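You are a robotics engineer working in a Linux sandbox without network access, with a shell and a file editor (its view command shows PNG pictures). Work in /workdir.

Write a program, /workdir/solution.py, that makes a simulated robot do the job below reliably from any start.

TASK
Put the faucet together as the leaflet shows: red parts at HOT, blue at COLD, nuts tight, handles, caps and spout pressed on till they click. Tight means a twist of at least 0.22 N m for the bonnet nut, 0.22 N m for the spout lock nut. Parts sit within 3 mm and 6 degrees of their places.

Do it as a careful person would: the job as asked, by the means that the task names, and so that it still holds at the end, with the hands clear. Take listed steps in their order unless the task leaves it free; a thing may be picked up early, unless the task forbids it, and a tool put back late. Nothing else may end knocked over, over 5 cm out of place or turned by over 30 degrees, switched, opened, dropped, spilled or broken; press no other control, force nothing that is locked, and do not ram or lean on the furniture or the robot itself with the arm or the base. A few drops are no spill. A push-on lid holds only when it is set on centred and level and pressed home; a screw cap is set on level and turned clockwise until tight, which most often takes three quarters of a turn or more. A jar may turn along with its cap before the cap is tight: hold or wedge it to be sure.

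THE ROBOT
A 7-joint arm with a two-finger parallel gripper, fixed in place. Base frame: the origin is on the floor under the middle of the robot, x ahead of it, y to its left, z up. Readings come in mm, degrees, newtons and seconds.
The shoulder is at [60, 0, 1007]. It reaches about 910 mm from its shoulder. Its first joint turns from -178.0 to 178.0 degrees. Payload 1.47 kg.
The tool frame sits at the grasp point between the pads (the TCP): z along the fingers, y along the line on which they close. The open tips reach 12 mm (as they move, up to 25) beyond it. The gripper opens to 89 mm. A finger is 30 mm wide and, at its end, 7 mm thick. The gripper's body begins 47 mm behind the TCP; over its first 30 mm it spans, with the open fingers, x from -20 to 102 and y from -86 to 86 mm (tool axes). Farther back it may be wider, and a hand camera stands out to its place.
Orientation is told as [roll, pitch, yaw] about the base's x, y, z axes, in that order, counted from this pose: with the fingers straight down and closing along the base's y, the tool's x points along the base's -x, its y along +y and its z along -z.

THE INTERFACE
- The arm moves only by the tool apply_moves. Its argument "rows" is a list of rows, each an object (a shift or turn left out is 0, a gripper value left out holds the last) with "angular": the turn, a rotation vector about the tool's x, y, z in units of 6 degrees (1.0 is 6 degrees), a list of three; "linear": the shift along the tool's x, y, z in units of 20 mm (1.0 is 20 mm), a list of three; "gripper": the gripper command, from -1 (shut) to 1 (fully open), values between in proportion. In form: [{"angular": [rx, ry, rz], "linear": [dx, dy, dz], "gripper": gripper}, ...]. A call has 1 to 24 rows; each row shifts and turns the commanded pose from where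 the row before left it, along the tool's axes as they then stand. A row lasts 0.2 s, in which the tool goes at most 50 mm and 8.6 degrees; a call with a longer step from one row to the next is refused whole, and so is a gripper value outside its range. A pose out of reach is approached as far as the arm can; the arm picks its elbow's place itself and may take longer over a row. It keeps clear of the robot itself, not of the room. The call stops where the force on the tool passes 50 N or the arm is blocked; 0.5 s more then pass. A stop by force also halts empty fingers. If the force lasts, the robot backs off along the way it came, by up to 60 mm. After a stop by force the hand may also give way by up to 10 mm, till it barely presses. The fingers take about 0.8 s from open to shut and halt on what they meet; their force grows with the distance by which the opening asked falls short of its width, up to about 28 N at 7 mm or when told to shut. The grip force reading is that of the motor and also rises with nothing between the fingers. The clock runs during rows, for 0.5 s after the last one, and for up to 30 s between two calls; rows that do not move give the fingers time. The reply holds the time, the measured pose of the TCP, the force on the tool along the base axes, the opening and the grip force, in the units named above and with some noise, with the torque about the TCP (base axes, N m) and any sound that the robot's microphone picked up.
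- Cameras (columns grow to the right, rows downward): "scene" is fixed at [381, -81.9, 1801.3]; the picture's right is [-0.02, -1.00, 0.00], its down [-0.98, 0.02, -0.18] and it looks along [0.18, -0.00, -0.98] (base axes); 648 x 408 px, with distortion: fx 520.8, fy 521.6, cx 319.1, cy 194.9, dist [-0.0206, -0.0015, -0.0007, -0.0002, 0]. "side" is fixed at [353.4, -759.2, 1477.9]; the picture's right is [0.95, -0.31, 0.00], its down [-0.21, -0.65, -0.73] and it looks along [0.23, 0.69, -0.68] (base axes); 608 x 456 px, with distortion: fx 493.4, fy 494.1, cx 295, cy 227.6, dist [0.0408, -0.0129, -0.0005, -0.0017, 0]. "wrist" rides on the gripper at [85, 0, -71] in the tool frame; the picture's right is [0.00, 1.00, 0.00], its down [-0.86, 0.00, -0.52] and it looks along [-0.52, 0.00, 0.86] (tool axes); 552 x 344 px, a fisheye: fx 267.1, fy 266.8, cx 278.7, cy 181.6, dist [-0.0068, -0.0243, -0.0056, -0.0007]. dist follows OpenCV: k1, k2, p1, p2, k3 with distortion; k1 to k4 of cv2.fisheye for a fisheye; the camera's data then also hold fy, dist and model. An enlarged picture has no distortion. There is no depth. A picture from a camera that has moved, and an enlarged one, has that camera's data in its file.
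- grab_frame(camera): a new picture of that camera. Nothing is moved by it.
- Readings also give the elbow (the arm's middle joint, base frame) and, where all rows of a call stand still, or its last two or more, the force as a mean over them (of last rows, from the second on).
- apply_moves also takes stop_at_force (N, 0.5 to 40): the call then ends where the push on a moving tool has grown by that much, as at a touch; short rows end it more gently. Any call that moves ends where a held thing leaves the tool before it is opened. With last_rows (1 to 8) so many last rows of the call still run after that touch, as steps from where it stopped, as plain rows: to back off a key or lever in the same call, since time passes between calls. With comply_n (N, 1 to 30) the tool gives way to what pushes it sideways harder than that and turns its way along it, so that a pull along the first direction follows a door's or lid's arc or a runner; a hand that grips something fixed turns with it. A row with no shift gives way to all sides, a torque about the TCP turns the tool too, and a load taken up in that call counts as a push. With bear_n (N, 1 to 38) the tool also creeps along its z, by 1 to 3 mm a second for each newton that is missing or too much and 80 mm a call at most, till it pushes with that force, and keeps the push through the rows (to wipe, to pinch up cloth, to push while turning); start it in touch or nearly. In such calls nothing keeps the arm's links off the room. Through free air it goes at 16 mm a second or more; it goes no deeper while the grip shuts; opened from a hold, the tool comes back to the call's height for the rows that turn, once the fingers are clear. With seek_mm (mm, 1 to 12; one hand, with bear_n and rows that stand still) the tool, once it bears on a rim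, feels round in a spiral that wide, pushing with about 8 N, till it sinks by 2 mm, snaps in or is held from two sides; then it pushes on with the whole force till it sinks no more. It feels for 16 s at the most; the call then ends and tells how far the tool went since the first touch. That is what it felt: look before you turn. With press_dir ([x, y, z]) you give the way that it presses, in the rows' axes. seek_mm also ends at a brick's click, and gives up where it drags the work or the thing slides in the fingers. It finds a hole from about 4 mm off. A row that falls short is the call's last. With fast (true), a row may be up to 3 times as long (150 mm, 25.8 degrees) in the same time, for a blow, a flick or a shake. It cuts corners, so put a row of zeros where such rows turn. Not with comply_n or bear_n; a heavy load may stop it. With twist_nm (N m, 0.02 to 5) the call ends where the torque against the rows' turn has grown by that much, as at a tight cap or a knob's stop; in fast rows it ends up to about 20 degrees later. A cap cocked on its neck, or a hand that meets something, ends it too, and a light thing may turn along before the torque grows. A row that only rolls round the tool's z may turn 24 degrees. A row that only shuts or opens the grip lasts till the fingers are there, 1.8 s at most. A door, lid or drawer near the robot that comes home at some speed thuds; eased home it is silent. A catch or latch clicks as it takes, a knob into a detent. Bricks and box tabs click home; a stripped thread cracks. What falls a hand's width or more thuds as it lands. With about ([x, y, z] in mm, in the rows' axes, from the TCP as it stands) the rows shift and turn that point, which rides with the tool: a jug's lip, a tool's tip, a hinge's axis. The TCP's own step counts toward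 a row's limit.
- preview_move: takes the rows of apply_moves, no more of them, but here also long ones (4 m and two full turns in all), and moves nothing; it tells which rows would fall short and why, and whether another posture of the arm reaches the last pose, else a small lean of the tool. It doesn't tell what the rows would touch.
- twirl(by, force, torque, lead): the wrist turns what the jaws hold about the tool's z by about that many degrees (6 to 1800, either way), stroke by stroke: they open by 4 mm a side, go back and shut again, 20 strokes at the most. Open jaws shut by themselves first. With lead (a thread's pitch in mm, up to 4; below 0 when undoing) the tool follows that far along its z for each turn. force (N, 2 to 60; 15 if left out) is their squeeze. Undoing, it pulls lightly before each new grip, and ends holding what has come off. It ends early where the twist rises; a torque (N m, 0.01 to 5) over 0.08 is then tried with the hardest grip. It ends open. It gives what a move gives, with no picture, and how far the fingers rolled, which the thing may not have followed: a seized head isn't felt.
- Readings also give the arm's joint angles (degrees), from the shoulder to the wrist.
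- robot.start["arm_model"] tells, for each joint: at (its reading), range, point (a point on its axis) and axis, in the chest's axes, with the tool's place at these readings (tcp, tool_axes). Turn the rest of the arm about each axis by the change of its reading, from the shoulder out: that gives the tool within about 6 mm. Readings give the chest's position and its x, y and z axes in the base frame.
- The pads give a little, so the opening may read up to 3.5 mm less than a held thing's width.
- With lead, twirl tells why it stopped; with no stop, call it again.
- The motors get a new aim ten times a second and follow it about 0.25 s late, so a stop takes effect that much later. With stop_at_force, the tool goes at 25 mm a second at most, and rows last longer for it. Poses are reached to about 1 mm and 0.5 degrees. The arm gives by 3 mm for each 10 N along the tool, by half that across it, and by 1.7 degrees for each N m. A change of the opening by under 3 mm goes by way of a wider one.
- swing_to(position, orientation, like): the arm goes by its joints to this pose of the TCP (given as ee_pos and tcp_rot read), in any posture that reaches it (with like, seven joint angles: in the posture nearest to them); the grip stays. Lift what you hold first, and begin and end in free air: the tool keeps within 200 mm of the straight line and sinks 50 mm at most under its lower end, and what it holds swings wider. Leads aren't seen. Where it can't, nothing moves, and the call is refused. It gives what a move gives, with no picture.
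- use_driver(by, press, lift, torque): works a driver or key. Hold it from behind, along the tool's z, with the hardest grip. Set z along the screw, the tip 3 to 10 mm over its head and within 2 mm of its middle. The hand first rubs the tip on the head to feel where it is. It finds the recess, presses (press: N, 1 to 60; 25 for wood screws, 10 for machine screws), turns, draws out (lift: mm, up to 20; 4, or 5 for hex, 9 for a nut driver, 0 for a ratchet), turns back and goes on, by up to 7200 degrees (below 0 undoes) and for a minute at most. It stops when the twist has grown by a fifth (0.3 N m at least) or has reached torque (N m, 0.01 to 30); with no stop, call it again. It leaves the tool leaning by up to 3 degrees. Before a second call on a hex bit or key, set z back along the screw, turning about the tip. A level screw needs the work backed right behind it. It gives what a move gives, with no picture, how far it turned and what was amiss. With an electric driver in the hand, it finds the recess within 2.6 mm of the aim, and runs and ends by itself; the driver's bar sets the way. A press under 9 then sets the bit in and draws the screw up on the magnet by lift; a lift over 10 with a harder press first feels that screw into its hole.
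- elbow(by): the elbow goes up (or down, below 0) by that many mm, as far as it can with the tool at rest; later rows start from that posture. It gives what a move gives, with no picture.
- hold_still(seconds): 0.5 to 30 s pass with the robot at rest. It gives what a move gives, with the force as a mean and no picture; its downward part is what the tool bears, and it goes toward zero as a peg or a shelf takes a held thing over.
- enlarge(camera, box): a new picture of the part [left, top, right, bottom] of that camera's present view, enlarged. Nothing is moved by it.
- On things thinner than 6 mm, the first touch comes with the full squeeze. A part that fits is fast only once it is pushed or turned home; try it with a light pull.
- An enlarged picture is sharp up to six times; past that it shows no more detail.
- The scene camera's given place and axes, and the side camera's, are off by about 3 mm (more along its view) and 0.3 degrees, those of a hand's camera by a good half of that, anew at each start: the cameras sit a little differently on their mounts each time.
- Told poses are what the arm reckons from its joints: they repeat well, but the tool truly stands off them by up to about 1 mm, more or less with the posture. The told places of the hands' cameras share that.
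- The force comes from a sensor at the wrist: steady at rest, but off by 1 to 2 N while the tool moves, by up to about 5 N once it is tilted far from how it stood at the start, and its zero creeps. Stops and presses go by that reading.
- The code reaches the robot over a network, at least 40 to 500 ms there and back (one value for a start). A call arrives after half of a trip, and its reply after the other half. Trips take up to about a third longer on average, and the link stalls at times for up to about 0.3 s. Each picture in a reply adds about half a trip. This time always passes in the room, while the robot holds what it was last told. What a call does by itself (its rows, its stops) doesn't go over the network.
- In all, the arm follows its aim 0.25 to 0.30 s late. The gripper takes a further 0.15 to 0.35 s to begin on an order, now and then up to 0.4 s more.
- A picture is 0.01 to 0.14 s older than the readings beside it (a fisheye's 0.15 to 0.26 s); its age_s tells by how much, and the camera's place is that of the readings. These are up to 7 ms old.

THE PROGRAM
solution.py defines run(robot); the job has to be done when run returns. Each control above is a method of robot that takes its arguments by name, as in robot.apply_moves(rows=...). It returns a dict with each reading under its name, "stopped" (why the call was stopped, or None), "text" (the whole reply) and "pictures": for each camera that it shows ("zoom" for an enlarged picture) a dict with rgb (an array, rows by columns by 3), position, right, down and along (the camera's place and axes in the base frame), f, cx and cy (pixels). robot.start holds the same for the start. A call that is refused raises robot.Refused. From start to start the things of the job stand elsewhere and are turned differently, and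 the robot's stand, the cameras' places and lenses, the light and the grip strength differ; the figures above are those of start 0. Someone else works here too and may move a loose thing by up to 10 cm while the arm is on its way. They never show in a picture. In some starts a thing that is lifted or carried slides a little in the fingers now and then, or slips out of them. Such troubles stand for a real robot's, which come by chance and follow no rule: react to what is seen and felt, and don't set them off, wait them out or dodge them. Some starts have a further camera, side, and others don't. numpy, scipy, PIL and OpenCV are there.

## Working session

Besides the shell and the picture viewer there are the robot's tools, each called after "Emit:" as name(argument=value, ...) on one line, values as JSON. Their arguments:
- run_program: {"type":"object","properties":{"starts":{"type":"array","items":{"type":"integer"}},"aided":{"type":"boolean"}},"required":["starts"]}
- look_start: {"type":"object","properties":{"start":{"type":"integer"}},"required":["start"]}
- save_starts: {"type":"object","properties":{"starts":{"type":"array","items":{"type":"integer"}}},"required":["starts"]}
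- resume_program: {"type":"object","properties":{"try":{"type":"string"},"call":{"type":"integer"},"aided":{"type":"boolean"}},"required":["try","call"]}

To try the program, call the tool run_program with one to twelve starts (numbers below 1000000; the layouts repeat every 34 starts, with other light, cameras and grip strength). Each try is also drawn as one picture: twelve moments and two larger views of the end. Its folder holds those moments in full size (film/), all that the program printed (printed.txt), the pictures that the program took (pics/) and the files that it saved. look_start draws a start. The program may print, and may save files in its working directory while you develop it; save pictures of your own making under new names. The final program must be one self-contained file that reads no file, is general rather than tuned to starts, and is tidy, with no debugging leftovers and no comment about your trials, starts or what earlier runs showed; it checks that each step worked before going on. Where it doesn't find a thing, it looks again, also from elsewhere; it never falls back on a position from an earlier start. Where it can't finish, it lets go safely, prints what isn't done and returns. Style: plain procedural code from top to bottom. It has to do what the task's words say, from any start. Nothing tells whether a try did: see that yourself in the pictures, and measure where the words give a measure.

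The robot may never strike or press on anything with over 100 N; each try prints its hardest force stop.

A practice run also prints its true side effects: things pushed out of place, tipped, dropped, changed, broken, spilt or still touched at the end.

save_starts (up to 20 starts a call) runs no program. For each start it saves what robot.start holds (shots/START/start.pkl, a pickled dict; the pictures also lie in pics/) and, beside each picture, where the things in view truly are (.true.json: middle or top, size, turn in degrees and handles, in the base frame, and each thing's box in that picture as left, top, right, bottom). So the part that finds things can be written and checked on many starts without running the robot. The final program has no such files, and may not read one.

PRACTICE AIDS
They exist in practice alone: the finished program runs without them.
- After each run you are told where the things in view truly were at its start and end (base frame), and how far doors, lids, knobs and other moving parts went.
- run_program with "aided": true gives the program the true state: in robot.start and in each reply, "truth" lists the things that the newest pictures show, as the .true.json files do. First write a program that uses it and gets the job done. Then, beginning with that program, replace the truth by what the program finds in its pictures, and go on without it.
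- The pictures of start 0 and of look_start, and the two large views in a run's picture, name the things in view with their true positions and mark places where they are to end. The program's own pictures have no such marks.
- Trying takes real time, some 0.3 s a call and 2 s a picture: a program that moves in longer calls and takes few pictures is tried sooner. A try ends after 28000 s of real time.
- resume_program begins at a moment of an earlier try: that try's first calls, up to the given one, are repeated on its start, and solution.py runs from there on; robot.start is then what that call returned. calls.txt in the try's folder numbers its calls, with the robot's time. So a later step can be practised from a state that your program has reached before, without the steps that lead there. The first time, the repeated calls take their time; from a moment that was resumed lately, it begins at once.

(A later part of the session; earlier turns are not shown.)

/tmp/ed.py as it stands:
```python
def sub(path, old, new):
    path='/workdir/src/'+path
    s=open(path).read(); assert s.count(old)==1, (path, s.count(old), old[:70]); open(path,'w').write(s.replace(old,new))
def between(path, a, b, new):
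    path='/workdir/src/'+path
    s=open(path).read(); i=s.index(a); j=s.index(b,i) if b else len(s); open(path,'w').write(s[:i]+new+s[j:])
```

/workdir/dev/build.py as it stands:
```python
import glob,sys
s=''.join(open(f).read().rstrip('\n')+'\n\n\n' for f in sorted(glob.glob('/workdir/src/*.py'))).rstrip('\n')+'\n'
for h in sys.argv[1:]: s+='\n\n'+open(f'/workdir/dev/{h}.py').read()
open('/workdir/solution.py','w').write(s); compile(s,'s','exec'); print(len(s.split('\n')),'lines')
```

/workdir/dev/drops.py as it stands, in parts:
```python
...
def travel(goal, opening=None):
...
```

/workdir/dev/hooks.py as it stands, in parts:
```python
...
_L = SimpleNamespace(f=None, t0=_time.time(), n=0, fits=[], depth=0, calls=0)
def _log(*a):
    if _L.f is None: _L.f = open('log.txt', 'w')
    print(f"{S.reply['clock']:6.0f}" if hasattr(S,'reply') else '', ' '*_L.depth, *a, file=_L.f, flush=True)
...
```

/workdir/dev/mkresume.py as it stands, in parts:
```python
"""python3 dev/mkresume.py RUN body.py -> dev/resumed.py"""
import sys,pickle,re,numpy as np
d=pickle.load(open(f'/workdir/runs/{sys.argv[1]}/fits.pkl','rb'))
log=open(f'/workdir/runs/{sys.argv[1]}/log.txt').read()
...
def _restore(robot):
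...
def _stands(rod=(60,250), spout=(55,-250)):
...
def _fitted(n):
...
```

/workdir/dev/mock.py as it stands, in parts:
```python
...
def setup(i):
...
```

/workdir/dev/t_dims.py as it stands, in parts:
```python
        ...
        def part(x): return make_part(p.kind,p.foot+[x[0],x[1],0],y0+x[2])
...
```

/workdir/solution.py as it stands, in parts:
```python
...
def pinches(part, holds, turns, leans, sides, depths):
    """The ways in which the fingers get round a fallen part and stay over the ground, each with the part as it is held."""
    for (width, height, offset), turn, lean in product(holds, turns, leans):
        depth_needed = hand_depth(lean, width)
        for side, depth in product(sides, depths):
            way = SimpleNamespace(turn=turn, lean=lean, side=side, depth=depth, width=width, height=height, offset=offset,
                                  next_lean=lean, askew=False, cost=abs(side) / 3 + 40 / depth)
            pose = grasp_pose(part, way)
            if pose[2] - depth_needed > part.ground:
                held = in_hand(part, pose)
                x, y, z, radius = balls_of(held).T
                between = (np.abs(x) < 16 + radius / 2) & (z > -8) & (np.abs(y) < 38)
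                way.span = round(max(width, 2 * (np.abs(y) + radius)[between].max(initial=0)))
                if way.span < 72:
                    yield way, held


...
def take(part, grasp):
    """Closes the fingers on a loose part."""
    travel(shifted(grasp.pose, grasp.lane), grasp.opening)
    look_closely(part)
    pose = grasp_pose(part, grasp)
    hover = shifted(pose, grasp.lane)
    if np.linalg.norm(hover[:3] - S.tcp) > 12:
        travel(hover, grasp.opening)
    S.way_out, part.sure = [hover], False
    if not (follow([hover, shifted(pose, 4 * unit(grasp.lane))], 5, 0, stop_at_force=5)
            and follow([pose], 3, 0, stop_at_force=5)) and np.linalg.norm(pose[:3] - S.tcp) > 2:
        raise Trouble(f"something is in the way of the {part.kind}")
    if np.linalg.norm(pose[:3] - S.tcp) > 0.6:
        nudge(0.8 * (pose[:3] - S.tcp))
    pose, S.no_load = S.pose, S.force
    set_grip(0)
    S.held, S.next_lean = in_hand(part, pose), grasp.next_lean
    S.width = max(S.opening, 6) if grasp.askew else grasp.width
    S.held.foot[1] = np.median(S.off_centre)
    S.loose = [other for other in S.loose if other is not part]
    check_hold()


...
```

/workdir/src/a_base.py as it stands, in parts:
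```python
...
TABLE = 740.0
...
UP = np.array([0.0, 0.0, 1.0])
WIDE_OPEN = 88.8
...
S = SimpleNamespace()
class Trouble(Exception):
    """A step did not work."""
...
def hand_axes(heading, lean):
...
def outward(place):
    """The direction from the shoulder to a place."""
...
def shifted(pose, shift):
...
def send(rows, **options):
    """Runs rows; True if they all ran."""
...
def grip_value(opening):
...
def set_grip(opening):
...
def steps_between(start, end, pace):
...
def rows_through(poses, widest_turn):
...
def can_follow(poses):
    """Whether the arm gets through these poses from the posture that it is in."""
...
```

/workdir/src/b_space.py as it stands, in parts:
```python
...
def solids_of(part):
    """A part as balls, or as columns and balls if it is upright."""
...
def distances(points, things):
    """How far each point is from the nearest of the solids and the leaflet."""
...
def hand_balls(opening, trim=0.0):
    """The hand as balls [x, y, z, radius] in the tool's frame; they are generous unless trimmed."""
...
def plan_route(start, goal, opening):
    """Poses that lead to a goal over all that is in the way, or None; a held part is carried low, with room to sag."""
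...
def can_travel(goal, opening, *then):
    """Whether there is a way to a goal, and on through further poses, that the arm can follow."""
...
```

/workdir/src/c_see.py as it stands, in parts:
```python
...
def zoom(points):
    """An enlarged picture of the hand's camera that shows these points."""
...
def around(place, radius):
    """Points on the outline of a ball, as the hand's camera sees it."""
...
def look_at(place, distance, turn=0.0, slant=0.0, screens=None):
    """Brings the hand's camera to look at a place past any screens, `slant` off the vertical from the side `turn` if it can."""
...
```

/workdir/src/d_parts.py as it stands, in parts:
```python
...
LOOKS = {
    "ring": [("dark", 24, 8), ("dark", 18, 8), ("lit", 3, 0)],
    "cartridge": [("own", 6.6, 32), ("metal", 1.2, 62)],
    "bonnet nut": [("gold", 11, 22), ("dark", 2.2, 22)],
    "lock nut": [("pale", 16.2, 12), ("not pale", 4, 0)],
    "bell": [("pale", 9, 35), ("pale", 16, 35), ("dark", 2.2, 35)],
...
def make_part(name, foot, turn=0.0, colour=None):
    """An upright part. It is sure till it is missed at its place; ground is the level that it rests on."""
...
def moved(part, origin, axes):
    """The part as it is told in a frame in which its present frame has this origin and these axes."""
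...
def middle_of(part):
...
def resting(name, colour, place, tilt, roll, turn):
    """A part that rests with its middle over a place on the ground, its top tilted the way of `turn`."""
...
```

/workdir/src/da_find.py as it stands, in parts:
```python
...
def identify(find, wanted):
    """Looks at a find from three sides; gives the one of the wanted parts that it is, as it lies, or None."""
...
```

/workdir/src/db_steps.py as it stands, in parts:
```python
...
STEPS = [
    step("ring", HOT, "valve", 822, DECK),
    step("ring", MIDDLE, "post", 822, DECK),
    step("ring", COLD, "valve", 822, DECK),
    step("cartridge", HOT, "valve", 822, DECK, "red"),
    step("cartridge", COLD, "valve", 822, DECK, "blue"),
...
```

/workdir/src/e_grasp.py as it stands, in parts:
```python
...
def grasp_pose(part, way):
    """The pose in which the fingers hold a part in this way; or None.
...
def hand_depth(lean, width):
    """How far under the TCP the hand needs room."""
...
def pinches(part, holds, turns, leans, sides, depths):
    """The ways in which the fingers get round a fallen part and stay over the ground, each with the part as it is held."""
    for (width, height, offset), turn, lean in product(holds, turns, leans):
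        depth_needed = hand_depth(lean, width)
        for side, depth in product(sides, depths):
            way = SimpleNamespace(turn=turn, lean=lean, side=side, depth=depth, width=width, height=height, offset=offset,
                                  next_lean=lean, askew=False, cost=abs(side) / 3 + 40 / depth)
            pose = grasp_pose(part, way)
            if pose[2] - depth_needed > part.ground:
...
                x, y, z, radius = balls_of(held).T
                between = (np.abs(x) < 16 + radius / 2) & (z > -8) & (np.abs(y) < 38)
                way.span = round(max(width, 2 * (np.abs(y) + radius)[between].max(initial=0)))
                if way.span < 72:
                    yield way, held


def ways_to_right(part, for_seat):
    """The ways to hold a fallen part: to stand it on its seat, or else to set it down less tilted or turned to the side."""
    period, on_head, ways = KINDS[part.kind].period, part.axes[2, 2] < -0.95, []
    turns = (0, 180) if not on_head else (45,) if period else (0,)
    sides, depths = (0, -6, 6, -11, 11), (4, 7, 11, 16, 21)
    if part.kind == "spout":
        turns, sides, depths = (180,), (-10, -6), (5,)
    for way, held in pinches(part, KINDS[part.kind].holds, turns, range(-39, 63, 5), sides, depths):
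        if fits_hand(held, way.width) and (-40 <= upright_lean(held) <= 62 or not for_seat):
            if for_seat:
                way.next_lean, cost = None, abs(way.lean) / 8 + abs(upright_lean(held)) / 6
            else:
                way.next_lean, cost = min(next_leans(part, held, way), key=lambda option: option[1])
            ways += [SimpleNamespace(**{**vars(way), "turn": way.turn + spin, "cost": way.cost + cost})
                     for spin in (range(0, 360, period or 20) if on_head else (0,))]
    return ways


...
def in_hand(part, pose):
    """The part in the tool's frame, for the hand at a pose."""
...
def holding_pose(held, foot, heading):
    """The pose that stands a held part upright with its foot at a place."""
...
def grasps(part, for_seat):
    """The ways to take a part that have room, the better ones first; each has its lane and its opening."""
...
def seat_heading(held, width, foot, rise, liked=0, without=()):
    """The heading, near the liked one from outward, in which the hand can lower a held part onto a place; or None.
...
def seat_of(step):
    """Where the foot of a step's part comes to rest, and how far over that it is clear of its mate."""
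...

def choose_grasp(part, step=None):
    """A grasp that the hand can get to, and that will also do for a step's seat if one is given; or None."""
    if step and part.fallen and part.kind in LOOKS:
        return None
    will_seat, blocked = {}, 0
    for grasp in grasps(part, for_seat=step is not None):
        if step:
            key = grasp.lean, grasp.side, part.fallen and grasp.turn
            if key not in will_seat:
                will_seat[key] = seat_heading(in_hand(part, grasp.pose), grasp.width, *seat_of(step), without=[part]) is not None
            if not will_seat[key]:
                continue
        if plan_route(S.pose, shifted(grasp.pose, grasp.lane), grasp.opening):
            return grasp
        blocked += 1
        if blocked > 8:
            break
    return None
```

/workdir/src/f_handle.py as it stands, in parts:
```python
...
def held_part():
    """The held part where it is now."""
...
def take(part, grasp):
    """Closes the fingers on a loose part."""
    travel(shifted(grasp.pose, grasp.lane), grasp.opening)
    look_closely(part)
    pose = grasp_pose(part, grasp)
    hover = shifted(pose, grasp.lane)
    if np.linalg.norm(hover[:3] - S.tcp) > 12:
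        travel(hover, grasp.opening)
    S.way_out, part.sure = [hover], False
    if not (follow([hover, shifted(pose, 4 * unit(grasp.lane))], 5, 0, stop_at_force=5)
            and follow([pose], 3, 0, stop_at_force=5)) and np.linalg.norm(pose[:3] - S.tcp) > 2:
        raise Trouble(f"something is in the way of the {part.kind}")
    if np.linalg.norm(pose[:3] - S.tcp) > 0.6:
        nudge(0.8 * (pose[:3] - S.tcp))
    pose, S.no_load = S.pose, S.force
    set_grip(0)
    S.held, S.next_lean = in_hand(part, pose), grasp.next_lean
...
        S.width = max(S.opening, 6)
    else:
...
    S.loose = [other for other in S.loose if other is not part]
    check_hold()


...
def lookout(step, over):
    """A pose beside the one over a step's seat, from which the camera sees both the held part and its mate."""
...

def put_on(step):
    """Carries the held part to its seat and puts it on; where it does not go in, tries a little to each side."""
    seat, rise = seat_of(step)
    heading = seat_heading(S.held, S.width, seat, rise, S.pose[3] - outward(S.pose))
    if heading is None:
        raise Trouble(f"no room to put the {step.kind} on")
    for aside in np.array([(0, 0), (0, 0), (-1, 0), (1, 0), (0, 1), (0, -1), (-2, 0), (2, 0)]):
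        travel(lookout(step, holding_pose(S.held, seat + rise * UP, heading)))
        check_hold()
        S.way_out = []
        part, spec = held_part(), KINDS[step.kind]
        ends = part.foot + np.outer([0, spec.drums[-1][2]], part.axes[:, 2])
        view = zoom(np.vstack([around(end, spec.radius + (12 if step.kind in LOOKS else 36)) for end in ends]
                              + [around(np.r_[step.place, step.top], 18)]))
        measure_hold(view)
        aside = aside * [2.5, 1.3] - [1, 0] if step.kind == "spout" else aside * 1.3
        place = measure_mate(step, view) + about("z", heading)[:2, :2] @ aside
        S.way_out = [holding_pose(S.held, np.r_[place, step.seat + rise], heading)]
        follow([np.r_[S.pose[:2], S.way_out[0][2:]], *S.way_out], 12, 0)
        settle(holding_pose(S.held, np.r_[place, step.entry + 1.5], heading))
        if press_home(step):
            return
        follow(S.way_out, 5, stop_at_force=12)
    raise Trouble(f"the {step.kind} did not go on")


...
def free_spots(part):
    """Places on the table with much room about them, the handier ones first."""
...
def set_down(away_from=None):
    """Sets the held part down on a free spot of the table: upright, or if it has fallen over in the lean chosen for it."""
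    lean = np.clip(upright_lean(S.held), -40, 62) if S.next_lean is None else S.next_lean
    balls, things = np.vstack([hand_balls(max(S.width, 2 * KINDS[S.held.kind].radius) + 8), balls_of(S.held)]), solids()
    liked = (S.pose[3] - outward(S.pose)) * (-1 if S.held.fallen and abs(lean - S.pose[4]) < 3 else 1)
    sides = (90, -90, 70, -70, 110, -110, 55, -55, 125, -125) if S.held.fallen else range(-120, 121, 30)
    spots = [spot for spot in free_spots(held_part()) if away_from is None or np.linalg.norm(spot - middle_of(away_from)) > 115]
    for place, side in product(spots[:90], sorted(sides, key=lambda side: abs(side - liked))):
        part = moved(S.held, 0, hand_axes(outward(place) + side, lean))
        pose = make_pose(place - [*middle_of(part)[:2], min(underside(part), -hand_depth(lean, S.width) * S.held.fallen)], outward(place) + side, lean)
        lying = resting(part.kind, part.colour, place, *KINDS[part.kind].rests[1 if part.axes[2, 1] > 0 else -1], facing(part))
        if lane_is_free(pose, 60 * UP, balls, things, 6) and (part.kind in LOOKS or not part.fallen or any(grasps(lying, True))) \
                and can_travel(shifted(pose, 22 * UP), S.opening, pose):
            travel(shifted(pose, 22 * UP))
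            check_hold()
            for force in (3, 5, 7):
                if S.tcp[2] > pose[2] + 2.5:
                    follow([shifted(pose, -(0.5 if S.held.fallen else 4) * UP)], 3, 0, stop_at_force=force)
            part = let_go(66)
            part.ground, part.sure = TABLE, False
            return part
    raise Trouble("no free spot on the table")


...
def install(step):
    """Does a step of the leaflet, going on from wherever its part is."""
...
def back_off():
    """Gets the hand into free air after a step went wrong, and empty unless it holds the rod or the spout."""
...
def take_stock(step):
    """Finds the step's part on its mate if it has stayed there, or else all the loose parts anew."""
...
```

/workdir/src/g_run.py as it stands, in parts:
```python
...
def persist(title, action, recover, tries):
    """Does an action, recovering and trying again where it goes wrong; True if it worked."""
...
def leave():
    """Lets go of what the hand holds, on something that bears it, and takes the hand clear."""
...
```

```bash
cd /workdir; cat > /tmp/e5.py <<'E'
exec(open('/tmp/ed.py').read())
sub('e_grasp.py','''                held = in_hand(part, pose)
                x, y, z, radius''','''                held = moved(in_hand(part, pose), [0, -np.median(S.off_centre), 0], np.eye(3))
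                x, y, z, radius''')
sub('f_handle.py','''    S.width = max(S.opening, 6) if grasp.askew else grasp.width
    S.held.foot[1] = np.median(S.off_centre)
''','''    if grasp.askew:
        S.width = max(S.opening, 6)
    else:
        S.width, S.held.foot[1] = grasp.width, np.median(S.off_centre)
''')
E
python3 /tmp/e5.py; cat > /tmp/t.py <<'E'
exec(open('/workdir/dev/mock.py').read())
m=setup(15)
S.fitted=[make_part(s.kind, np.r_[s.place, s.end], colour=s.colour) for s in STEPS[:16]]; S.loose=[]; S.off_centre=[1.3]
p=resting('spout',None,np.array([-150,-60,740.]),92,-90,180)
for h in (73,75,77):
  for side in (-12,-10,-8):
    row=[]
    for lean in (52,54,56,58,60,62):
        way=SimpleNamespace(turn=180,lean=lean,side=side,depth=5,width=21,height=h,offset=0)
        pose=grasp_pose(p,way); held=moved(in_hand(p,pose),[0,-1.3,0],np.eye(3))
        balls, model = hand_balls(25), make_part('spout', [-300, 0, TABLE]); pts=(balls[:, :3] - held.foot) @ held.axes + model.foot
        row.append('%4.1f/%4.1f'%(pose[2]-hand_depth(lean,21)-740,(distances(pts, np.float32(solids_of(model))) - balls[:, 3]).min()))
    print(h,side,*row,sep='  ')
E
python3 /tmp/t.py
```

```text
73  -12   6.3/ 0.6   6.4/ 0.8   6.5/ 1.0   6.5/ 1.3   6.6/ 1.6   6.7/ 1.3
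73  -10   4.8/ 1.2   4.8/ 1.5   4.8/ 1.1   4.8/ 0.7   4.9/ 0.4   4.9/-0.0
73  -8   3.2/ 0.4   3.2/ 0.3   3.1/-0.0   3.1/-0.3   3.1/-1.0   3.2/-1.8
75  -12   6.3/ 1.7   6.3/ 1.6   6.4/ 1.5   6.5/ 1.2   6.5/ 0.8   6.6/ 0.5
75  -10   4.7/ 1.2   4.7/ 0.8   4.7/ 0.4   4.8/ 0.1   4.8/-0.3   4.9/-1.0
75  -8   3.1/ 0.1   3.1/-0.3   3.1/-0.6   3.1/-1.1   3.1/-1.9   3.1/-2.6
77  -12   6.2/ 1.6   6.3/ 1.5   6.3/ 1.1   6.4/ 0.7   6.5/ 0.4   6.6/ 0.0
77  -10   4.6/ 0.8   4.6/ 0.4   4.7/ 0.0   4.7/-0.3   4.7/-0.8   4.8/-1.5
77  -8   3.1/-0.2   3.0/-0.5   3.0/-0.8   3.0/-1.6   3.0/-2.3   3.0/-3.1
```

```bash
cd /workdir; cat > /tmp/e6.py <<'E'
exec(open('/tmp/ed.py').read())
sub('e_grasp.py','''(180,), (-10, -6), (5,)''','''(180,), (-10, -12), (5,)''')
between('f_handle.py','''    for place, side in product(spots[:90], sorted''','''            travel(shifted(pose, 22 * UP))''','''    sides, is_long = sorted(sides, key=lambda side: abs(side - liked)), S.held.fallen and S.held.kind not in LOOKS
    for choosy, place, side in product({is_long, False} and sorted({is_long, False}, reverse=True), spots[:90], sides):
        pass
''') if False else None
sub('f_handle.py','''    for place, side in product(spots[:90], sorted(sides, key=lambda side: abs(side - liked))):
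''','''    passes = (True, False) if S.held.fallen and S.held.kind not in LOOKS else (False,)
    for choosy, place, side in product(passes, spots[:90], sorted(sides, key=lambda side: abs(side - liked))):
''')
sub('f_handle.py','''(part.kind in LOOKS or not part.fallen or any(grasps(lying, True)))''','''(not choosy or any(grasps(lying, True)))''')
sub('f_handle.py','''    """Sets the held part down on a free spot of the table: upright, or if it has fallen over in the lean chosen for it."""''','''    """Sets the held part down on a free spot of the table: upright, or if it has fallen over in the lean chosen for it.

    A fallen rod or spout is laid, if that can be done, so that it can be taken from there for its seat.
    """''')
E
python3 /tmp/e6.py; grep -n -A26 "^def set_down" src/f_handle.py | cut -c1-170
cat > /tmp/body.py <<'E'
def run(robot):
    _restore(robot); _stands(); _fitted(16); S.off_centre=[1.3]
    S.homes={'rod':np.array([60,250,744.]),'spout':np.array([54.5,-250,748.])}
    p=resting('spout',None,np.array([-143,-50,740.]),92,90,0)
    S.loose=[identify(p,[('spout',None)])]
    step=STEPS[16]
    print(persist(step.title, lambda: install(step), lambda: (back_off(), take_stock(step)), 2))
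    leave()
    _pickle.dump(dict(fits=_L.fits, origin=S.origin, frame=S.frame), open('fits.pkl', 'wb'))
E
python3 dev/mkresume.py 061_start117 /tmp/body.py; python3 dev/build.py hooks resumed;  awk '$2>1240 && $2<1262' runs/061_start117/calls.txt | awk '{printf "%s:%s:%s ", $1,$2,$4}'
```

```text
327:def set_down(away_from=None):
328-    """Sets the held part down on a free spot of the table: upright, or if it has fallen over in the lean chosen for it.
329-
330-    A fallen rod or spout is laid, if that can be done, so that it can be taken from there for its seat.
331-    """
332-    lean = np.clip(upright_lean(S.held), -40, 62) if S.next_lean is None else S.next_lean
333-    balls, things = np.vstack([hand_balls(max(S.width, 2 * KINDS[S.held.kind].radius) + 8), balls_of(S.held)]), solids()
334-    liked = (S.pose[3] - outward(S.pose)) * (-1 if S.held.fallen and abs(lean - S.pose[4]) < 3 else 1)
335-    sides = (90, -90, 70, -70, 110, -110, 55, -55, 125, -125) if S.held.fallen else range(-120, 121, 30)
336-    spots = [spot for spot in free_spots(held_part()) if away_from is None or np.linalg.norm(spot - middle_of(away_from)) > 115]
337-    passes = (True, False) if S.held.fallen and S.held.kind not in LOOKS else (False,)
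338-    for choosy, place, side in product(passes, spots[:90], sorted(sides, key=lambda side: abs(side - liked))):
339-        part = moved(S.held, 0, hand_axes(outward(place) + side, lean))
340-        pose = make_pose(place - [*middle_of(part)[:2], min(underside(part), -hand_depth(lean, S.width) * S.held.fallen)], outward(place) + side, lean)
341-        lying = resting(part.kind, part.colour, place, *KINDS[part.kind].rests[1 if part.axes[2, 1] > 0 else -1], facing(part))
342-        if lane_is_free(pose, 60 * UP, balls, things, 6) and (not choosy or any(grasps(lying, True))) \
343-                and can_travel(shifted(pose, 22 * UP), S.opening, pose):
344-            travel(shifted(pose, 22 * UP))
345-            check_hold()
346-            for force in (3, 5, 7):
347-                if S.tcp[2] > pose[2] + 2.5:
348-                    follow([shifted(pose, -(0.5 if S.held.fallen else 4) * UP)], 3, 0, stop_at_force=force)
349-            part = let_go(66)
350-            part.ground, part.sure = TABLE, False
351-            return part
352-    raise Trouble("no free spot on the table")
353-
1993 lines
459:1240.2:preview_move 460:1242.7:apply_moves 461:1243.2:enlarge 462:1243.8:preview_move 463:1246.5:apply_moves 464:1246.9:enlarge 465:1249.3:preview_move 466:1255.0:apply_moves 467:1256.1:apply_moves 468:1256.5:enlarge 469:1257.2:preview_move 470:1261.7:apply_moves 
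```

Emit:
resume_program(try="061_start117", call=464)

```text
start 117: the program ran to its end; ended at 1351 s after 38 calls; force stops 0; side effects: none; picture: runs/062_start117/film.png
truly, at the start (base frame, mm): base ring middle [354.0, 179.0, 744.0], turned -38.0 degrees; base ring middle [446.0, 112.0, 744.0], turned -62.0 degrees; base ring middle [723.0, -65.0, 744.0], turned -97.0 degrees; red cartridge middle [511.0, 559.0, 771.0], turned -24.0 degrees; tall trim bell middle [325.0, 340.0, 757.0], turned -87.0 degrees; blue cartridge middle [562.0, 229.0, 771.0], turned 11.0 degrees; tall trim bell middle [615.0, -18.0, 757.0], turned -177.0 degrees; low spout collar middle [481.0, 363.0, 751.0], turned 12.0 degrees; lift rod middle [491.0, 463.0, 805.0], turned -45.0 degrees; bonnet nut middle [434.0, 216.0, 751.0], turned -39.0 degrees; cross handle middle [407.0, 302.0, 753.0], turned -34.0 degrees; red index cap middle [487.0, 275.0, 747.0], turned 59.0 degrees; bonnet nut middle [548.0, 38.0, 751.0], turned -157.0 degrees; cross handle middle [693.0, 29.0, 753.0], turned -55.0 degrees; blue index cap middle [616.0, 120.0, 747.0], turned -100.0 degrees; spout lock nut middle [493.0, 179.0, 746.0], turned -167.0 degrees
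truly, at the end (base frame, mm): base ring middle [626.0, 244.0, 802.0], turned -52.0 degrees; base ring middle [553.0, 316.0, 802.0], turned -45.0 degrees; base ring middle [698.0, 173.0, 802.0], turned -76.0 degrees; red cartridge middle [553.0, 316.0, 829.0], turned -43.0 degrees; tall trim bell middle [554.0, 316.0, 823.0], turned -109.0 degrees; blue cartridge middle [698.0, 172.0, 829.0], turned 2.0 degrees; tall trim bell middle [699.0, 173.0, 823.0], turned -160.0 degrees; low spout collar middle [627.0, 244.0, 817.0], turned -6.0 degrees; lift rod middle [652.0, 271.0, 813.0], turned -54.0 degrees; bonnet nut middle [554.0, 316.0, 823.0], turned -58.0 degrees; cross handle middle [554.0, 316.0, 859.0], turned -47.0 degrees; red index cap middle [554.0, 316.0, 874.0], turned 60.0 degrees; bonnet nut middle [698.0, 172.0, 823.0], turned -169.0 degrees; cross handle middle [698.0, 172.0, 859.0], turned -47.0 degrees; blue index cap middle [698.0, 172.0, 874.0], turned 6.0 degrees; spout lock nut middle [626.0, 244.0, 812.0], turned -179.0 degrees
spout on the middle post: the arm was stopped on its way
spout on the middle post: the arm was stopped on its way
False
putting it back: no room to put the spout on
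```

```bash
cd /workdir; cut -c1-330 runs/062_start117/log.txt | head -40
```

```text
  1268   identify 1  spout mid [-143.  -50.  754.] tilt 92 facing 0 under 740.0 score 0.60 ->  spout mid [-161.   -66.4  753.5] tilt 93 facing 108 under 740.0 score 0.74 27s
  1268  == STEP spout on the middle post real 626 calls 6
  1268   pick spout [ -99.4 -110.9  757. ] pose [-124.8  -28.8  772.3  -71.9   61. ] side -10 slack 12  spout mid [-161.   -66.4  753.5] tilt 93 facing 108 under 740.0 score 0.74 depth 5 hold (21, 73, 0) next None
  1295     fit 2 look_closely spout at [ -99.8 -110.7  757. ] d [-0.5  0.2  0. ] rot [-0.   0.  -0.4] share 0.67 n 117
  1302   picked open 21.2 grip 27.9 held [28.7  1.3 82.2] j [22.3, 53.3, 21.1, 120.8, 67.5, -73.0, -15.5]
  1308     ~ ['out of reach, approached as far as the arm can: row 15 (row 15: joint 6 at its end (1 is at the shoulder); short by 8.0 mm and 6.0 degrees)'] F [-0.7 -0.4 -2.5] open 20.8 pose [ -59.6  -19.9  900.7 -101.3    8. ]
  1308  !! install Trouble the arm was stopped on its way | pose [ -59.6  -19.9  900.7 -101.3    8. ] open 20.8
  1314  == STEP spout on the middle post real 646 calls 15
  1317     ~ ['out of reach, approached as far as the arm can: row 6 (row 6: joint 6 at its end (1 is at the shoulder); short by 9.0 mm and 3.0 degrees)'] F [-0.6 -0.4 -2.3] open 20.8 pose [ -60.1  -26.1  894.5 -100.8    8.9]
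  1317  !! install Trouble the arm was stopped on its way | pose [ -60.1  -26.1  894.5 -100.8    8.9] open 20.8
  1334     ~ ['heard: thud'] F [-0.4 -0.1  0. ] open 36.4 pose [-169.1 -130.1  827.1 -162.   -31.6]
  1336   set down  spout mid [-165.2  -79.8  803.3] tilt 0 facing 48 under 741.8 score 0.74 pose [-201.6 -140.6  882.8 -162.2  -31.6] j [-53.4, 57.4, 71.3, 85.1, 149.9, -54.8, -51.2]
  1344  swing from [-90.3, 26.9, 118.7, 128.7, 93.2, -35.5, -99.4]
  1349  swung True [12.5, -5.0, 2.2, 105.6, 0.2, 79.6, -8.6]
```

```bash
cd /workdir; cat > /tmp/e7.py <<'E'
exec(open('/tmp/ed.py').read())
s=open('/workdir/src/e_grasp.py').read()
i=s.index('def choose_grasp')
s=s[:i]+'''def can_bring(part, grasp, route, step):
    """Whether the arm's joints allow it to come by a route, take a fallen part and stand it over its seat."""
    held, (seat, rise) = in_hand(part, grasp.pose), seat_of(step)
    heading = seat_heading(held, grasp.width, seat, rise, grasp.pose[3] - outward(grasp.pose), [part])
    over = holding_pose(held, seat + rise * UP, heading)
    return can_follow([*route, grasp.pose, route[-1], *steps_between(route[-1], over, 40), shifted(over, -rise * UP)])


def choose_grasp(part, step=None):
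    """A grasp that the hand can get to, and that will also do for a step's seat if one is given; or None."""
    if step and part.fallen and part.kind in LOOKS:
        return None
    will_seat, blocked = {}, 0
    for grasp in grasps(part, for_seat=step is not None):
        if step:
            key = grasp.lean, grasp.side, part.fallen and grasp.turn
            if key not in will_seat:
                will_seat[key] = seat_heading(in_hand(part, grasp.pose), grasp.width, *seat_of(step), without=[part]) is not None
            if not will_seat[key]:
                continue
        route = plan_route(S.pose, shifted(grasp.pose, grasp.lane), grasp.opening)
        if route and (not (step and part.fallen) or can_bring(part, grasp, route, step)):
            return grasp
        blocked += 1
        if blocked > 8:
            break
    return None
'''
open('/workdir/src/e_grasp.py','w').write(s)
E
python3 /tmp/e7.py; python3 dev/build.py hooks resumed
```

```text
2002 lines
```

Emit:
resume_program(try="061_start117", call=464)

```text
start 117: the program ran to its end; ended at 1361 s after 57 calls; force stops 0; side effects: none; picture: runs/063_start117/film.png
truly, at the start (base frame, mm): base ring middle [354.0, 179.0, 744.0], turned -38.0 degrees; base ring middle [446.0, 112.0, 744.0], turned -62.0 degrees; base ring middle [723.0, -65.0, 744.0], turned -97.0 degrees; red cartridge middle [511.0, 559.0, 771.0], turned -24.0 degrees; tall trim bell middle [325.0, 340.0, 757.0], turned -87.0 degrees; blue cartridge middle [562.0, 229.0, 771.0], turned 11.0 degrees; tall trim bell middle [615.0, -18.0, 757.0], turned -177.0 degrees; low spout collar middle [481.0, 363.0, 751.0], turned 12.0 degrees; lift rod middle [491.0, 463.0, 805.0], turned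 -45.0 degrees; bonnet nut middle [434.0, 216.0, 751.0], turned -39.0 degrees; cross handle middle [407.0, 302.0, 753.0], turned -34.0 degrees; red index cap middle [487.0, 275.0, 747.0], turned 59.0 degrees; bonnet nut middle [548.0, 38.0, 751.0], turned -157.0 degrees; cross handle middle [693.0, 29.0, 753.0], turned -55.0 degrees; blue index cap middle [616.0, 120.0, 747.0], turned -100.0 degrees; spout lock nut middle [493.0, 179.0, 746.0], turned -167.0 degrees
truly, at the end (base frame, mm): base ring middle [626.0, 244.0, 802.0], turned -52.0 degrees; base ring middle [553.0, 316.0, 802.0], turned -45.0 degrees; base ring middle [698.0, 173.0, 802.0], turned -76.0 degrees; tall trim bell middle [554.0, 316.0, 823.0], turned -109.0 degrees; tall trim bell middle [699.0, 173.0, 823.0], turned -160.0 degrees; low spout collar middle [627.0, 244.0, 817.0], turned -6.0 degrees; lift rod middle [652.0, 271.0, 813.0], turned -54.0 degrees; cross handle middle [554.0, 316.0, 859.0], turned -47.0 degrees; red index cap middle [554.0, 316.0, 874.0], turned 60.0 degrees; cross handle middle [698.0, 172.0, 859.0], turned -47.0 degrees; blue index cap middle [698.0, 172.0, 874.0], turned 6.0 degrees; faucet spout middle [595.0, 60.0, 753.0], turned 157.0 degrees; faucet leaflet middle [752.0, 370.0, 873.0], turned -45.0 degrees
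spout on the middle post: the arm was stopped on its way
spout on the middle post: the arm was stopped on its way
False
putting it back: no room to put the spout on
```

```bash
cd /workdir; cut -c1-300 runs/063_start117/log.txt | head -24; tail -62 runs/063_start117/calls.txt | awk '{printf "%s:%s:%s ", $1,$2,substr($4,1,5)}'
```

```text
  1268   identify 1  spout mid [-143.  -50.  754.] tilt 92 facing 0 under 740.0 score 0.60 ->  spout mid [-161.1  -66.6  753.5] tilt 93 facing 108 under 740.0 score 0.73 23s
  1268  == STEP spout on the middle post real 25 calls 6
  1268   pick spout [ -99.4 -111.1  756.9] pose [-124.9  -29.   772.1  -71.9   61. ] side -10 slack 12  spout mid [-161.1  -66.6  753.5] tilt 93 facing 108 under 740.0 score 0.73 depth 5 hold (21, 73, 0) next None
  1290     fit 2 look_closely spout at [ -99.9 -111.3  756.9] d [-0.5 -0.2  0. ] rot [-0.  -0.  -0.5] share 0.66 n 117
  1299   picked open 20.8 grip 28.2 held [27.9  1.3 82.4] j [21.1, 54.0, 22.3, 120.6, 66.6, -74.1, -15.4]
  1304     ~ ['out of reach, approached as far as the arm can: row 14 (row 14: joint 6 at its end (1 is at the shoulder); short by 5.0 mm and 1.0 degrees)'] F [-0.9 -0.9 -2.3] open 20.8 pose [ -59.4  -21.7  897.9 -101.     9. ]
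  1304  !! install Trouble the arm was stopped on its way | pose [ -59.4  -21.7  897.9 -101.     9. ] open 20.8
  1310  == STEP spout on the middle post real 44 calls 16
  1313     ~ ['out of reach, approached as far as the arm can: row 6 (row 6: the arm is stretched; short by 11.0 mm and 4.0 degrees)'] F [-0.4 -0.1 -2.6] open 20.8 pose [ -60.7  -26.8  894.8 -100.6    9.5]
  1313  !! install Trouble the arm was stopped on its way | pose [ -60.7  -26.8  894.8 -100.6    9.5] open 20.8
  1344   set down  spout mid [-164.8  -60.4  801.9] tilt 0 facing -177 under 740.3 score 0.73 pose [-200.9 -121.8  881.3 -160.4  -31.8] j [-53.6, 54.6, 69.4, 88.5, 154.0, -52.8, -53.8]
  1353  swing from [-96.8, 22.2, 122.8, 128.8, 96.2, -30.7, -99.6]
  1358  swung True [12.8, -5.1, 1.8, 105.6, 0.2, 79.5, -8.6]
460:1242.7:apply 461:1243.2:enlar 462:1243.8:previ 463:1246.5:apply 464:1246.9:enlar 465:1248.5:hold_ 466:1248.8:grab_ 467:1249.5:previ 468:1255.3:apply 469:1256.4:apply 470:1256.8:enlar 471:1257.5:previ 472:1262.1:apply 473:1262.5:enlar 474:1263.1:previ 475:1267.6:apply 476:1268.0:enlar 477:1281.9:previ 478:1288.5:apply 479:1290.2:apply 480:1290.6:enlar 481:1294.5:apply 482:1295.8:apply 483:1297.3:apply 484:1298.8:apply 485:1300.4:apply 486:1304.5:apply 487:1306.4:hold_ 488:1310.5:apply 489:1312.7:apply 490:1314.6:hold_ 491:1318.9:apply 492:1319.8:previ 493:1320.4:previ 494:1321.2:previ 495:1322.0:previ 496:1322.6:previ 497:1323.3:previ 498:1324.2:previ 499:1324.7:previ 500:1325.2:previ 501:1325.8:previ 502:1326.5:previ 503:1327.4:previ 504:1327.9:previ 505:1328.6:previ 506:1329.5:previ 507:1330.0:previ 508:1330.6:previ 509:1331.2:previ 510:1331.8:previ 511:1332.7:previ 512:1337.7:apply 513:1340.6:apply 514:1342.1:apply 515:1344.4:apply 516:1344.8:previ 517:1345.2:previ 518:1351.2:apply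 519:1352.7:apply 520:1358.0:swing 521:1360.4:apply 
```

```bash
cd /workdir; cat > /tmp/e8.py <<'E'
exec(open('/tmp/ed.py').read())
between('e_grasp.py','def can_bring','def choose_grasp','')
sub('e_grasp.py','''        route = plan_route(S.pose, shifted(grasp.pose, grasp.lane), grasp.opening)
        if route and (not (step and part.fallen) or can_bring(part, grasp, route, step)):
''','''        if plan_route(S.pose, shifted(grasp.pose, grasp.lane), grasp.opening):
''')
sub('f_handle.py','''def put_on(step):''','''def can_bring(step):
    """Whether the arm gets the held part onto a step's seat from the posture that it is in."""
    seat, rise = seat_of(step)
    heading = seat_heading(S.held, S.width, seat, rise, S.pose[3] - outward(S.pose))
    if heading is None:
        return False
    over = holding_pose(S.held, seat + rise * UP, heading)
    return can_travel(lookout(step, over), S.opening, over, shifted(over, -rise * UP))


def put_on(step):''')
sub('f_handle.py','''                if aim:
                    return
''','''                if aim and (not part.fallen or can_bring(step)):
                    return
                S.next_lean = grasp.lean if aim else grasp.next_lean
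''')
between('f_handle.py','''    liked = (S.pose[3] - outward(S.pose)) * (-1 if S.held.fallen''','''        part = moved(S.held, 0, hand_axes(outward(place) + side, lean))''','''    liked, sides, passes = S.pose[3] - outward(S.pose), range(-120, 121, 30), (False,)
    if S.held.fallen and S.held.kind not in LOOKS:
        sides, passes = (90, -90, 110, -110, 125, -125), (True, False)
    elif S.held.fallen:
        sides, liked = (90, -90, 70, -70, 110, -110, 55, -55, 125, -125), -liked if abs(lean - S.pose[4]) < 3 else liked
    spots = [spot for spot in free_spots(held_part()) if away_from is None or np.linalg.norm(spot - middle_of(away_from)) > 115]
    for choosy, place, side in product(passes, spots[:90], sorted(sides, key=lambda side: abs(side - liked))):
''')
E
python3 /tmp/e8.py; python3 dev/build.py hooks resumed; grep -h -A3 "pick spout.*hold (2" runs/*/log.txt | grep -E "pick spout|picked" | sed -E 's/ +/ /g; s/pick spout \[[^]]*\]//; s/side .*next/next/; s/picked.* j / j /' | cut -c1-100 | tail -30
```

```text
2006 lines
 1839  pose [-215.3 -52.6 772.5 66.6 0. ] next 0
 1864  j [35.3, 9.2, -16.5, 144.0, 6.6, 27.2, -98.7]
 1889  pose [-121.9 8.9 772.2 75.1 0. ] next 0
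 1914  j [67.4, 22.7, -36.3, 129.1, 23.9, 34.5, -106.8]
 1951  pose [-211.7 -51. 771.8 66.4 0. ] next 0
 1978  j [12.0, 9.2, 6.5, 143.7, -1.6, 27.0, -91.3]
 2004  pose [-120.4 21.5 772.2 77.1 0. ] next 0
 2028  j [42.5, 18.3, -10.4, 130.2, 6.4, 32.0, -93.9]
 2055  pose [-211.8 -40.8 772. 67.4 0. ] next 0
 2079  j [64.0, 12.1, -42.0, 143.8, 17.2, 28.2, -105.3]
 2115  pose [-120.9 30.9 772.2 77.7 0. ] next 0
 2140  j [23.4, 17.9, 9.5, 130.8, -5.5, 31.5, -85.0]
 2167  pose [-211.3 -32.5 771.9 69. 0. ] next 0
 2191  j [39.0, 8.6, -17.1, 144.9, 5.6, 27.0, -96.9]
 1325  pose [-114.8 -103.7 772.4 -64.3 61. ] next None
 1353  j [102.2, 78.0, -60.6, 118.7, 155.3, -4.4, -59.5]
 1182  pose [ -83.2 -131.4 772.7 128.3 0. ] next 0
 1226  j [-3.6, 53.5, 35.8, 79.3, -33.6, 58.0, -134.9]
 1283  pose [ -37.2 -172. 787.3 -70.5 0. ] next 0
 1332  j [17.2, 61.6, 5.0, 52.3, -5.6, 67.2, 47.3]
 1370  pose [-138.3 -214.8 773.9 12.4 56. ] next None
 1413  j [-46.6, 62.7, 59.7, 111.9, 36.9, 4.9, -111.6]
 1312  pose [-128.5 -112.4 773.4 -113.1 56. ] next None
 1344  j [54.1, 55.8, -21.5, 81.5, -37.7, 69.6, 128.2]
 1267  pose [-123.9 -32. 775.7 -71.9 41. ] next 41
 1297  j [56.1, 27.0, -37.8, 129.6, -83.9, 15.5, 132.6]
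 1268  pose [-124.8 -28.8 772.3 -71.9 61. ] next None
 1302  j [22.3, 53.3, 21.1, 120.8, 67.5, -73.0, -15.5]
 1268  pose [-124.9 -29. 772.1 -71.9 61. ] next None
 1299  j [21.1, 54.0, 22.3, 120.6, 66.6, -74.1, -15.4]
```

Emit:
resume_program(try="061_start117", call=464)

```text
start 117: the program ran to its end; ended at 1459 s after 90 calls; force stops 0; side effects: none; picture: runs/064_start117/film.png
truly, at the start (base frame, mm): base ring middle [354.0, 179.0, 744.0], turned -38.0 degrees; base ring middle [446.0, 112.0, 744.0], turned -62.0 degrees; base ring middle [723.0, -65.0, 744.0], turned -97.0 degrees; red cartridge middle [511.0, 559.0, 771.0], turned -24.0 degrees; tall trim bell middle [325.0, 340.0, 757.0], turned -87.0 degrees; blue cartridge middle [562.0, 229.0, 771.0], turned 11.0 degrees; tall trim bell middle [615.0, -18.0, 757.0], turned -177.0 degrees; low spout collar middle [481.0, 363.0, 751.0], turned 12.0 degrees; lift rod middle [491.0, 463.0, 805.0], turned -45.0 degrees; bonnet nut middle [434.0, 216.0, 751.0], turned -39.0 degrees; cross handle middle [407.0, 302.0, 753.0], turned -34.0 degrees; red index cap middle [487.0, 275.0, 747.0], turned 59.0 degrees; bonnet nut middle [548.0, 38.0, 751.0], turned -157.0 degrees; cross handle middle [693.0, 29.0, 753.0], turned -55.0 degrees; blue index cap middle [616.0, 120.0, 747.0], turned -100.0 degrees; spout lock nut middle [493.0, 179.0, 746.0], turned -167.0 degrees
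truly, at the end (base frame, mm): base ring middle [626.0, 244.0, 802.0], turned -52.0 degrees; base ring middle [553.0, 316.0, 802.0], turned -45.0 degrees; base ring middle [698.0, 173.0, 802.0], turned -76.0 degrees; tall trim bell middle [554.0, 316.0, 823.0], turned -109.0 degrees; tall trim bell middle [699.0, 173.0, 823.0], turned -160.0 degrees; low spout collar middle [626.0, 244.0, 817.0], turned -6.0 degrees; lift rod middle [652.0, 271.0, 813.0], turned -54.0 degrees; cross handle middle [554.0, 316.0, 859.0], turned -47.0 degrees; red index cap middle [554.0, 316.0, 874.0], turned 60.0 degrees; cross handle middle [698.0, 172.0, 859.0], turned -47.0 degrees; blue index cap middle [698.0, 172.0, 874.0], turned 6.0 degrees; faucet spout middle [596.0, 214.0, 896.0], turned -45.0 degrees; faucet leaflet middle [752.0, 370.0, 873.0], turned -45.0 degrees
True
```

```bash
cd /workdir; cat dev/drops.py | head -50; cat dev/build.py; for s in 112 113 115 118 120 121; do t=$(grep -m1 "STEP rod" runs/061_start$s/log.txt | awk '{print $1}'); echo $s $t $(awk -v t=$t '$2<t+0.6 && $2>t-2' runs/061_start$s/calls.txt | tail -2 | tr '\n' ' ') $(grep -m1 -o "shoulder \[[^]]*\]" runs/061_start$s/log.txt); done
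```

```text
_D = SimpleNamespace(rng=None, due=False, truth=[], done=set())
class _Proxy:
    def __init__(self, robot): self.r = robot
    def __getattr__(self, n): return getattr(self.r, n)
    def enlarge(self, **k):
        r = self.r.enlarge(**k); _D.truth = r.get('truth') or []; return r
def _near(place):
    ts = [(np.linalg.norm((S.frame.T @ (np.array(t['centre']) - S.origin) - place)[:2]), k) for k, t in enumerate(_D.truth)]
    if not ts: return None
    t = _D.truth[min(ts)[1]]
    return f"{t['name']} {S.frame.T @ (np.array(t['centre']) - S.origin)} tilt {t['tilt']}"
_wrap('identify', after=lambda r, m, find, w: _log('   TRUE', _near(middle_of(r or find))))
_begin = begin
def begin(robot):
    _begin(_Proxy(robot)); _D.rng = np.random.default_rng(int(abs(robot.start['pictures']['scene']['position'][0]) * 100))
_put_on, _travel = put_on, travel
def put_on(step):
    _D.due = step.title not in _D.done and _D.rng.random() < _RATE.get(step.kind, 0.3); _D.done.add(step.title)
    try: _put_on(step)
    finally: _D.due = False
def travel(goal, opening=None):
    if not (_D.due and S.held): return _travel(goal, opening)
    _D.due = False
    start, route = S.pose, plan_route(S.pose, goal, S.opening)
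    ok = [k + 1 for k, p in enumerate(route) for f in [p[:3] + hand_axes(*p[3:]) @ S.held.foot] if -195 < f[0] and abs(f[1]) < 265 and (f[2] < 800 or S.held.kind not in LOOKS or _D.rng.random() < 0.1)]
    if not ok: return _travel(goal, opening)
    k = ok[int(len(ok) * _D.rng.random() * 0.8)]
    follow(route[:k], 22, 0)
    balls = np.vstack([hand_balls(S.width + 12), balls_of(S.held)])
    if _D.rng.random() < 0.9 and S.held.kind in LOOKS:
        p = S.pose + [0, 0, 0, 0, _D.rng.uniform(35, 55)]; p[2] = max(p[2], clear_height(p, balls, solids(), 8))
        p[4] = min(p[4], 60); p[2] = max(p[2], clear_height(p, balls, solids(), 8))
        if reachable(p): follow([np.r_[p[:3], S.pose[3:]], p])
    _log('DROP', S.held.kind, held_part().foot, 'lean', S.pose[4].round())
    set_grip(S.opening + 8); send([{}] * 2); set_grip(0)
    S.way_out = []
    raise Trouble("the arm was stopped on its way")
_RATE = {'ring': 0.0, 'rod': 0.6, 'spout': 0.6, 'cartridge': 0.4, 'cap': 0.4, 'bonnet nut': 0.1, 'lock nut': 0.2, 'collar': 0.1}
import glob,sys
s=''.join(open(f).read().rstrip('\n')+'\n\n\n' for f in sorted(glob.glob('/workdir/src/*.py'))).rstrip('\n')+'\n'
for h in sys.argv[1:]: s+='\n\n'+open(f'/workdir/dev/{h}.py').read()
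open('/workdir/solution.py','w').write(s); compile(s,'s','exec'); print(len(s.split('\n')),'lines')
112 979 355 978.9 s apply_moves 356 979.1 s enlarge shoulder [-571.9 175.5 1006.9]
113 944 349 943.8 s apply_moves 350 944.0 s enlarge shoulder [-520.8 127.9 1006.9]
115 995 349 994.7 s apply_moves 350 994.8 s enlarge shoulder [-572.9 128.9 1007.1]
118 993 375 992.6 s apply_moves 376 992.7 s enlarge shoulder [-671.8 83.5 1006.9]
120 931 327 930.8 s apply_moves 328 931.1 s enlarge shoulder [-623.4 180.4 1007.2]
121 889 329 889.3 s apply_moves 330 889.4 s enlarge shoulder [-670.7 178. 1007. ]
```

```bash
cd /workdir; cat > dev/mkdrop.py <<'E'
"""python3 dev/mkdrop.py RUN rod_fraction spout_fraction (negative: no drop)"""
import sys,re,os
run,fr,fs=sys.argv[1],float(sys.argv[2]),float(sys.argv[3])
log=open(f'/workdir/runs/{run}/log.txt').read()
g=lambda k:[float(x) for x in re.search(r'look_closely %s at \[(.*?)\]'%k,log).group(1).split()]
rod,spout=g('rod'),g('spout')
open('/tmp/body.py','w').write(f'''
_FR={{'rod':{fr},'spout':{fs}}}
_travel0=travel
def travel(goal, opening=None):
    if not (S.held and _FR.get(S.held.kind,-1)>=0): return _travel0(goal, opening)
    route=plan_route(S.pose, goal, S.opening)
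    steps=np.vstack([steps_between(a,b,22) for a,b in zip([S.pose,*route],route)])
    k=max(int(len(steps)*_FR.pop(S.held.kind)),3)
    rows=rows_through(steps[:k],8.5); rows[-3]['gripper']=grip_value(S.opening+5)
    send(rows); _log('DROP', S.held.kind, held_part().foot); send([{{}}]*2); set_grip(0); S.way_out=[]
    raise Trouble("the arm was stopped on its way")
def run(robot):
    _restore(robot); _stands({rod[:2]},{spout[:2]}); _fitted(15); S.off_centre=[0.0]
    S.homes={{'rod':np.array({rod}),'spout':np.array({spout})}}
    S.loose=[make_part(k,v) for k,v in S.homes.items()]
    set_grip(WIDE_OPEN)
    for x,y in ((60, 250), (-150, 215), (-150, 0), (-150, -215), (50, -250)):
        middle=np.array([x,y,TABLE+20]); look_at(middle,350); S.backdrop.append(zoom(around(middle,150)))
    for step in STEPS[15:]:
        S.clicked=False
        if not persist(step.title, lambda: install(step), lambda: (back_off(), take_stock(step)), 6): break
    persist("taking the hand clear", leave, back_off, 3)
    print('fitted',len(S.fitted))
    _pickle.dump(dict(fits=_L.fits, origin=S.origin, frame=S.frame), open('fits.pkl', 'wb'))
''')
os.system(f'cd /workdir; python3 dev/mkresume.py {run} /tmp/body.py; python3 dev/build.py hooks resumed')
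E
python3 dev/mkdrop.py 061_start118 0.55 0.45
```

```text
2021 lines
```

Emit:
resume_program(try="061_start118", call=376)

```text
start 118: the program ran to its end; ended at 1573 s after 324 calls; force stops 0; side effects: none; picture: runs/065_start118/film.png
truly, at the start (base frame, mm): base ring middle [348.0, 421.0, 744.0], turned 97.0 degrees; base ring middle [375.0, 300.0, 744.0], turned 72.0 degrees; base ring middle [720.0, 132.0, 744.0], turned -43.0 degrees; red cartridge middle [373.0, 636.0, 771.0], turned 7.0 degrees; tall trim bell middle [287.0, 497.0, 757.0], turned 13.0 degrees; blue cartridge middle [446.0, 544.0, 771.0], turned 178.0 degrees; tall trim bell middle [551.0, 184.0, 757.0], turned -72.0 degrees; low spout collar middle [538.0, 309.0, 751.0], turned -49.0 degrees; lift rod middle [456.0, 640.0, 805.0], turned -45.0 degrees; bonnet nut middle [429.0, 357.0, 751.0], turned -34.0 degrees; cross handle middle [409.0, 494.0, 753.0], turned -42.0 degrees; red index cap middle [457.0, 420.0, 747.0], turned 64.0 degrees; bonnet nut middle [503.0, 243.0, 751.0], turned 160.0 degrees; cross handle middle [655.0, 206.0, 753.0], turned 139.0 degrees; blue index cap middle [591.0, 269.0, 747.0], turned -148.0 degrees; spout lock nut middle [502.0, 380.0, 746.0], turned -53.0 degrees
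truly, at the end (base frame, mm): base ring middle [518.0, 493.0, 802.0], turned 83.0 degrees; base ring middle [590.0, 420.0, 802.0], turned 67.0 degrees; base ring middle [662.0, 349.0, 802.0], turned -24.0 degrees; red cartridge middle [518.0, 492.0, 829.0], turned -10.0 degrees; tall trim bell middle [518.0, 492.0, 823.0], turned -6.0 degrees; blue cartridge middle [662.0, 349.0, 829.0], turned 153.0 degrees; tall trim bell middle [663.0, 348.0, 823.0], turned 27.0 degrees; low spout collar middle [590.0, 420.0, 817.0], turned -43.0 degrees; lift rod middle [618.0, 446.0, 813.0], turned -39.0 degrees; bonnet nut middle [519.0, 493.0, 823.0], turned -50.0 degrees; cross handle middle [519.0, 493.0, 859.0], turned -45.0 degrees; red index cap middle [519.0, 493.0, 874.0], turned 64.0 degrees; bonnet nut middle [662.0, 349.0, 823.0], turned -176.0 degrees; cross handle middle [662.0, 349.0, 859.0], turned 135.0 degrees; blue index cap middle [662.0, 349.0, 874.0], turned -10.0 degrees; spout lock nut middle [590.0, 421.0, 812.0], turned -89.0 degrees
rod in its hole: the arm was stopped on its way
rod in its hole: there is no room to take the rod
rod in its hole: there is no room to take the rod
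rod in its hole: there is no room to take the rod
spout on the middle post: the arm was stopped on its way
fitted 17
```

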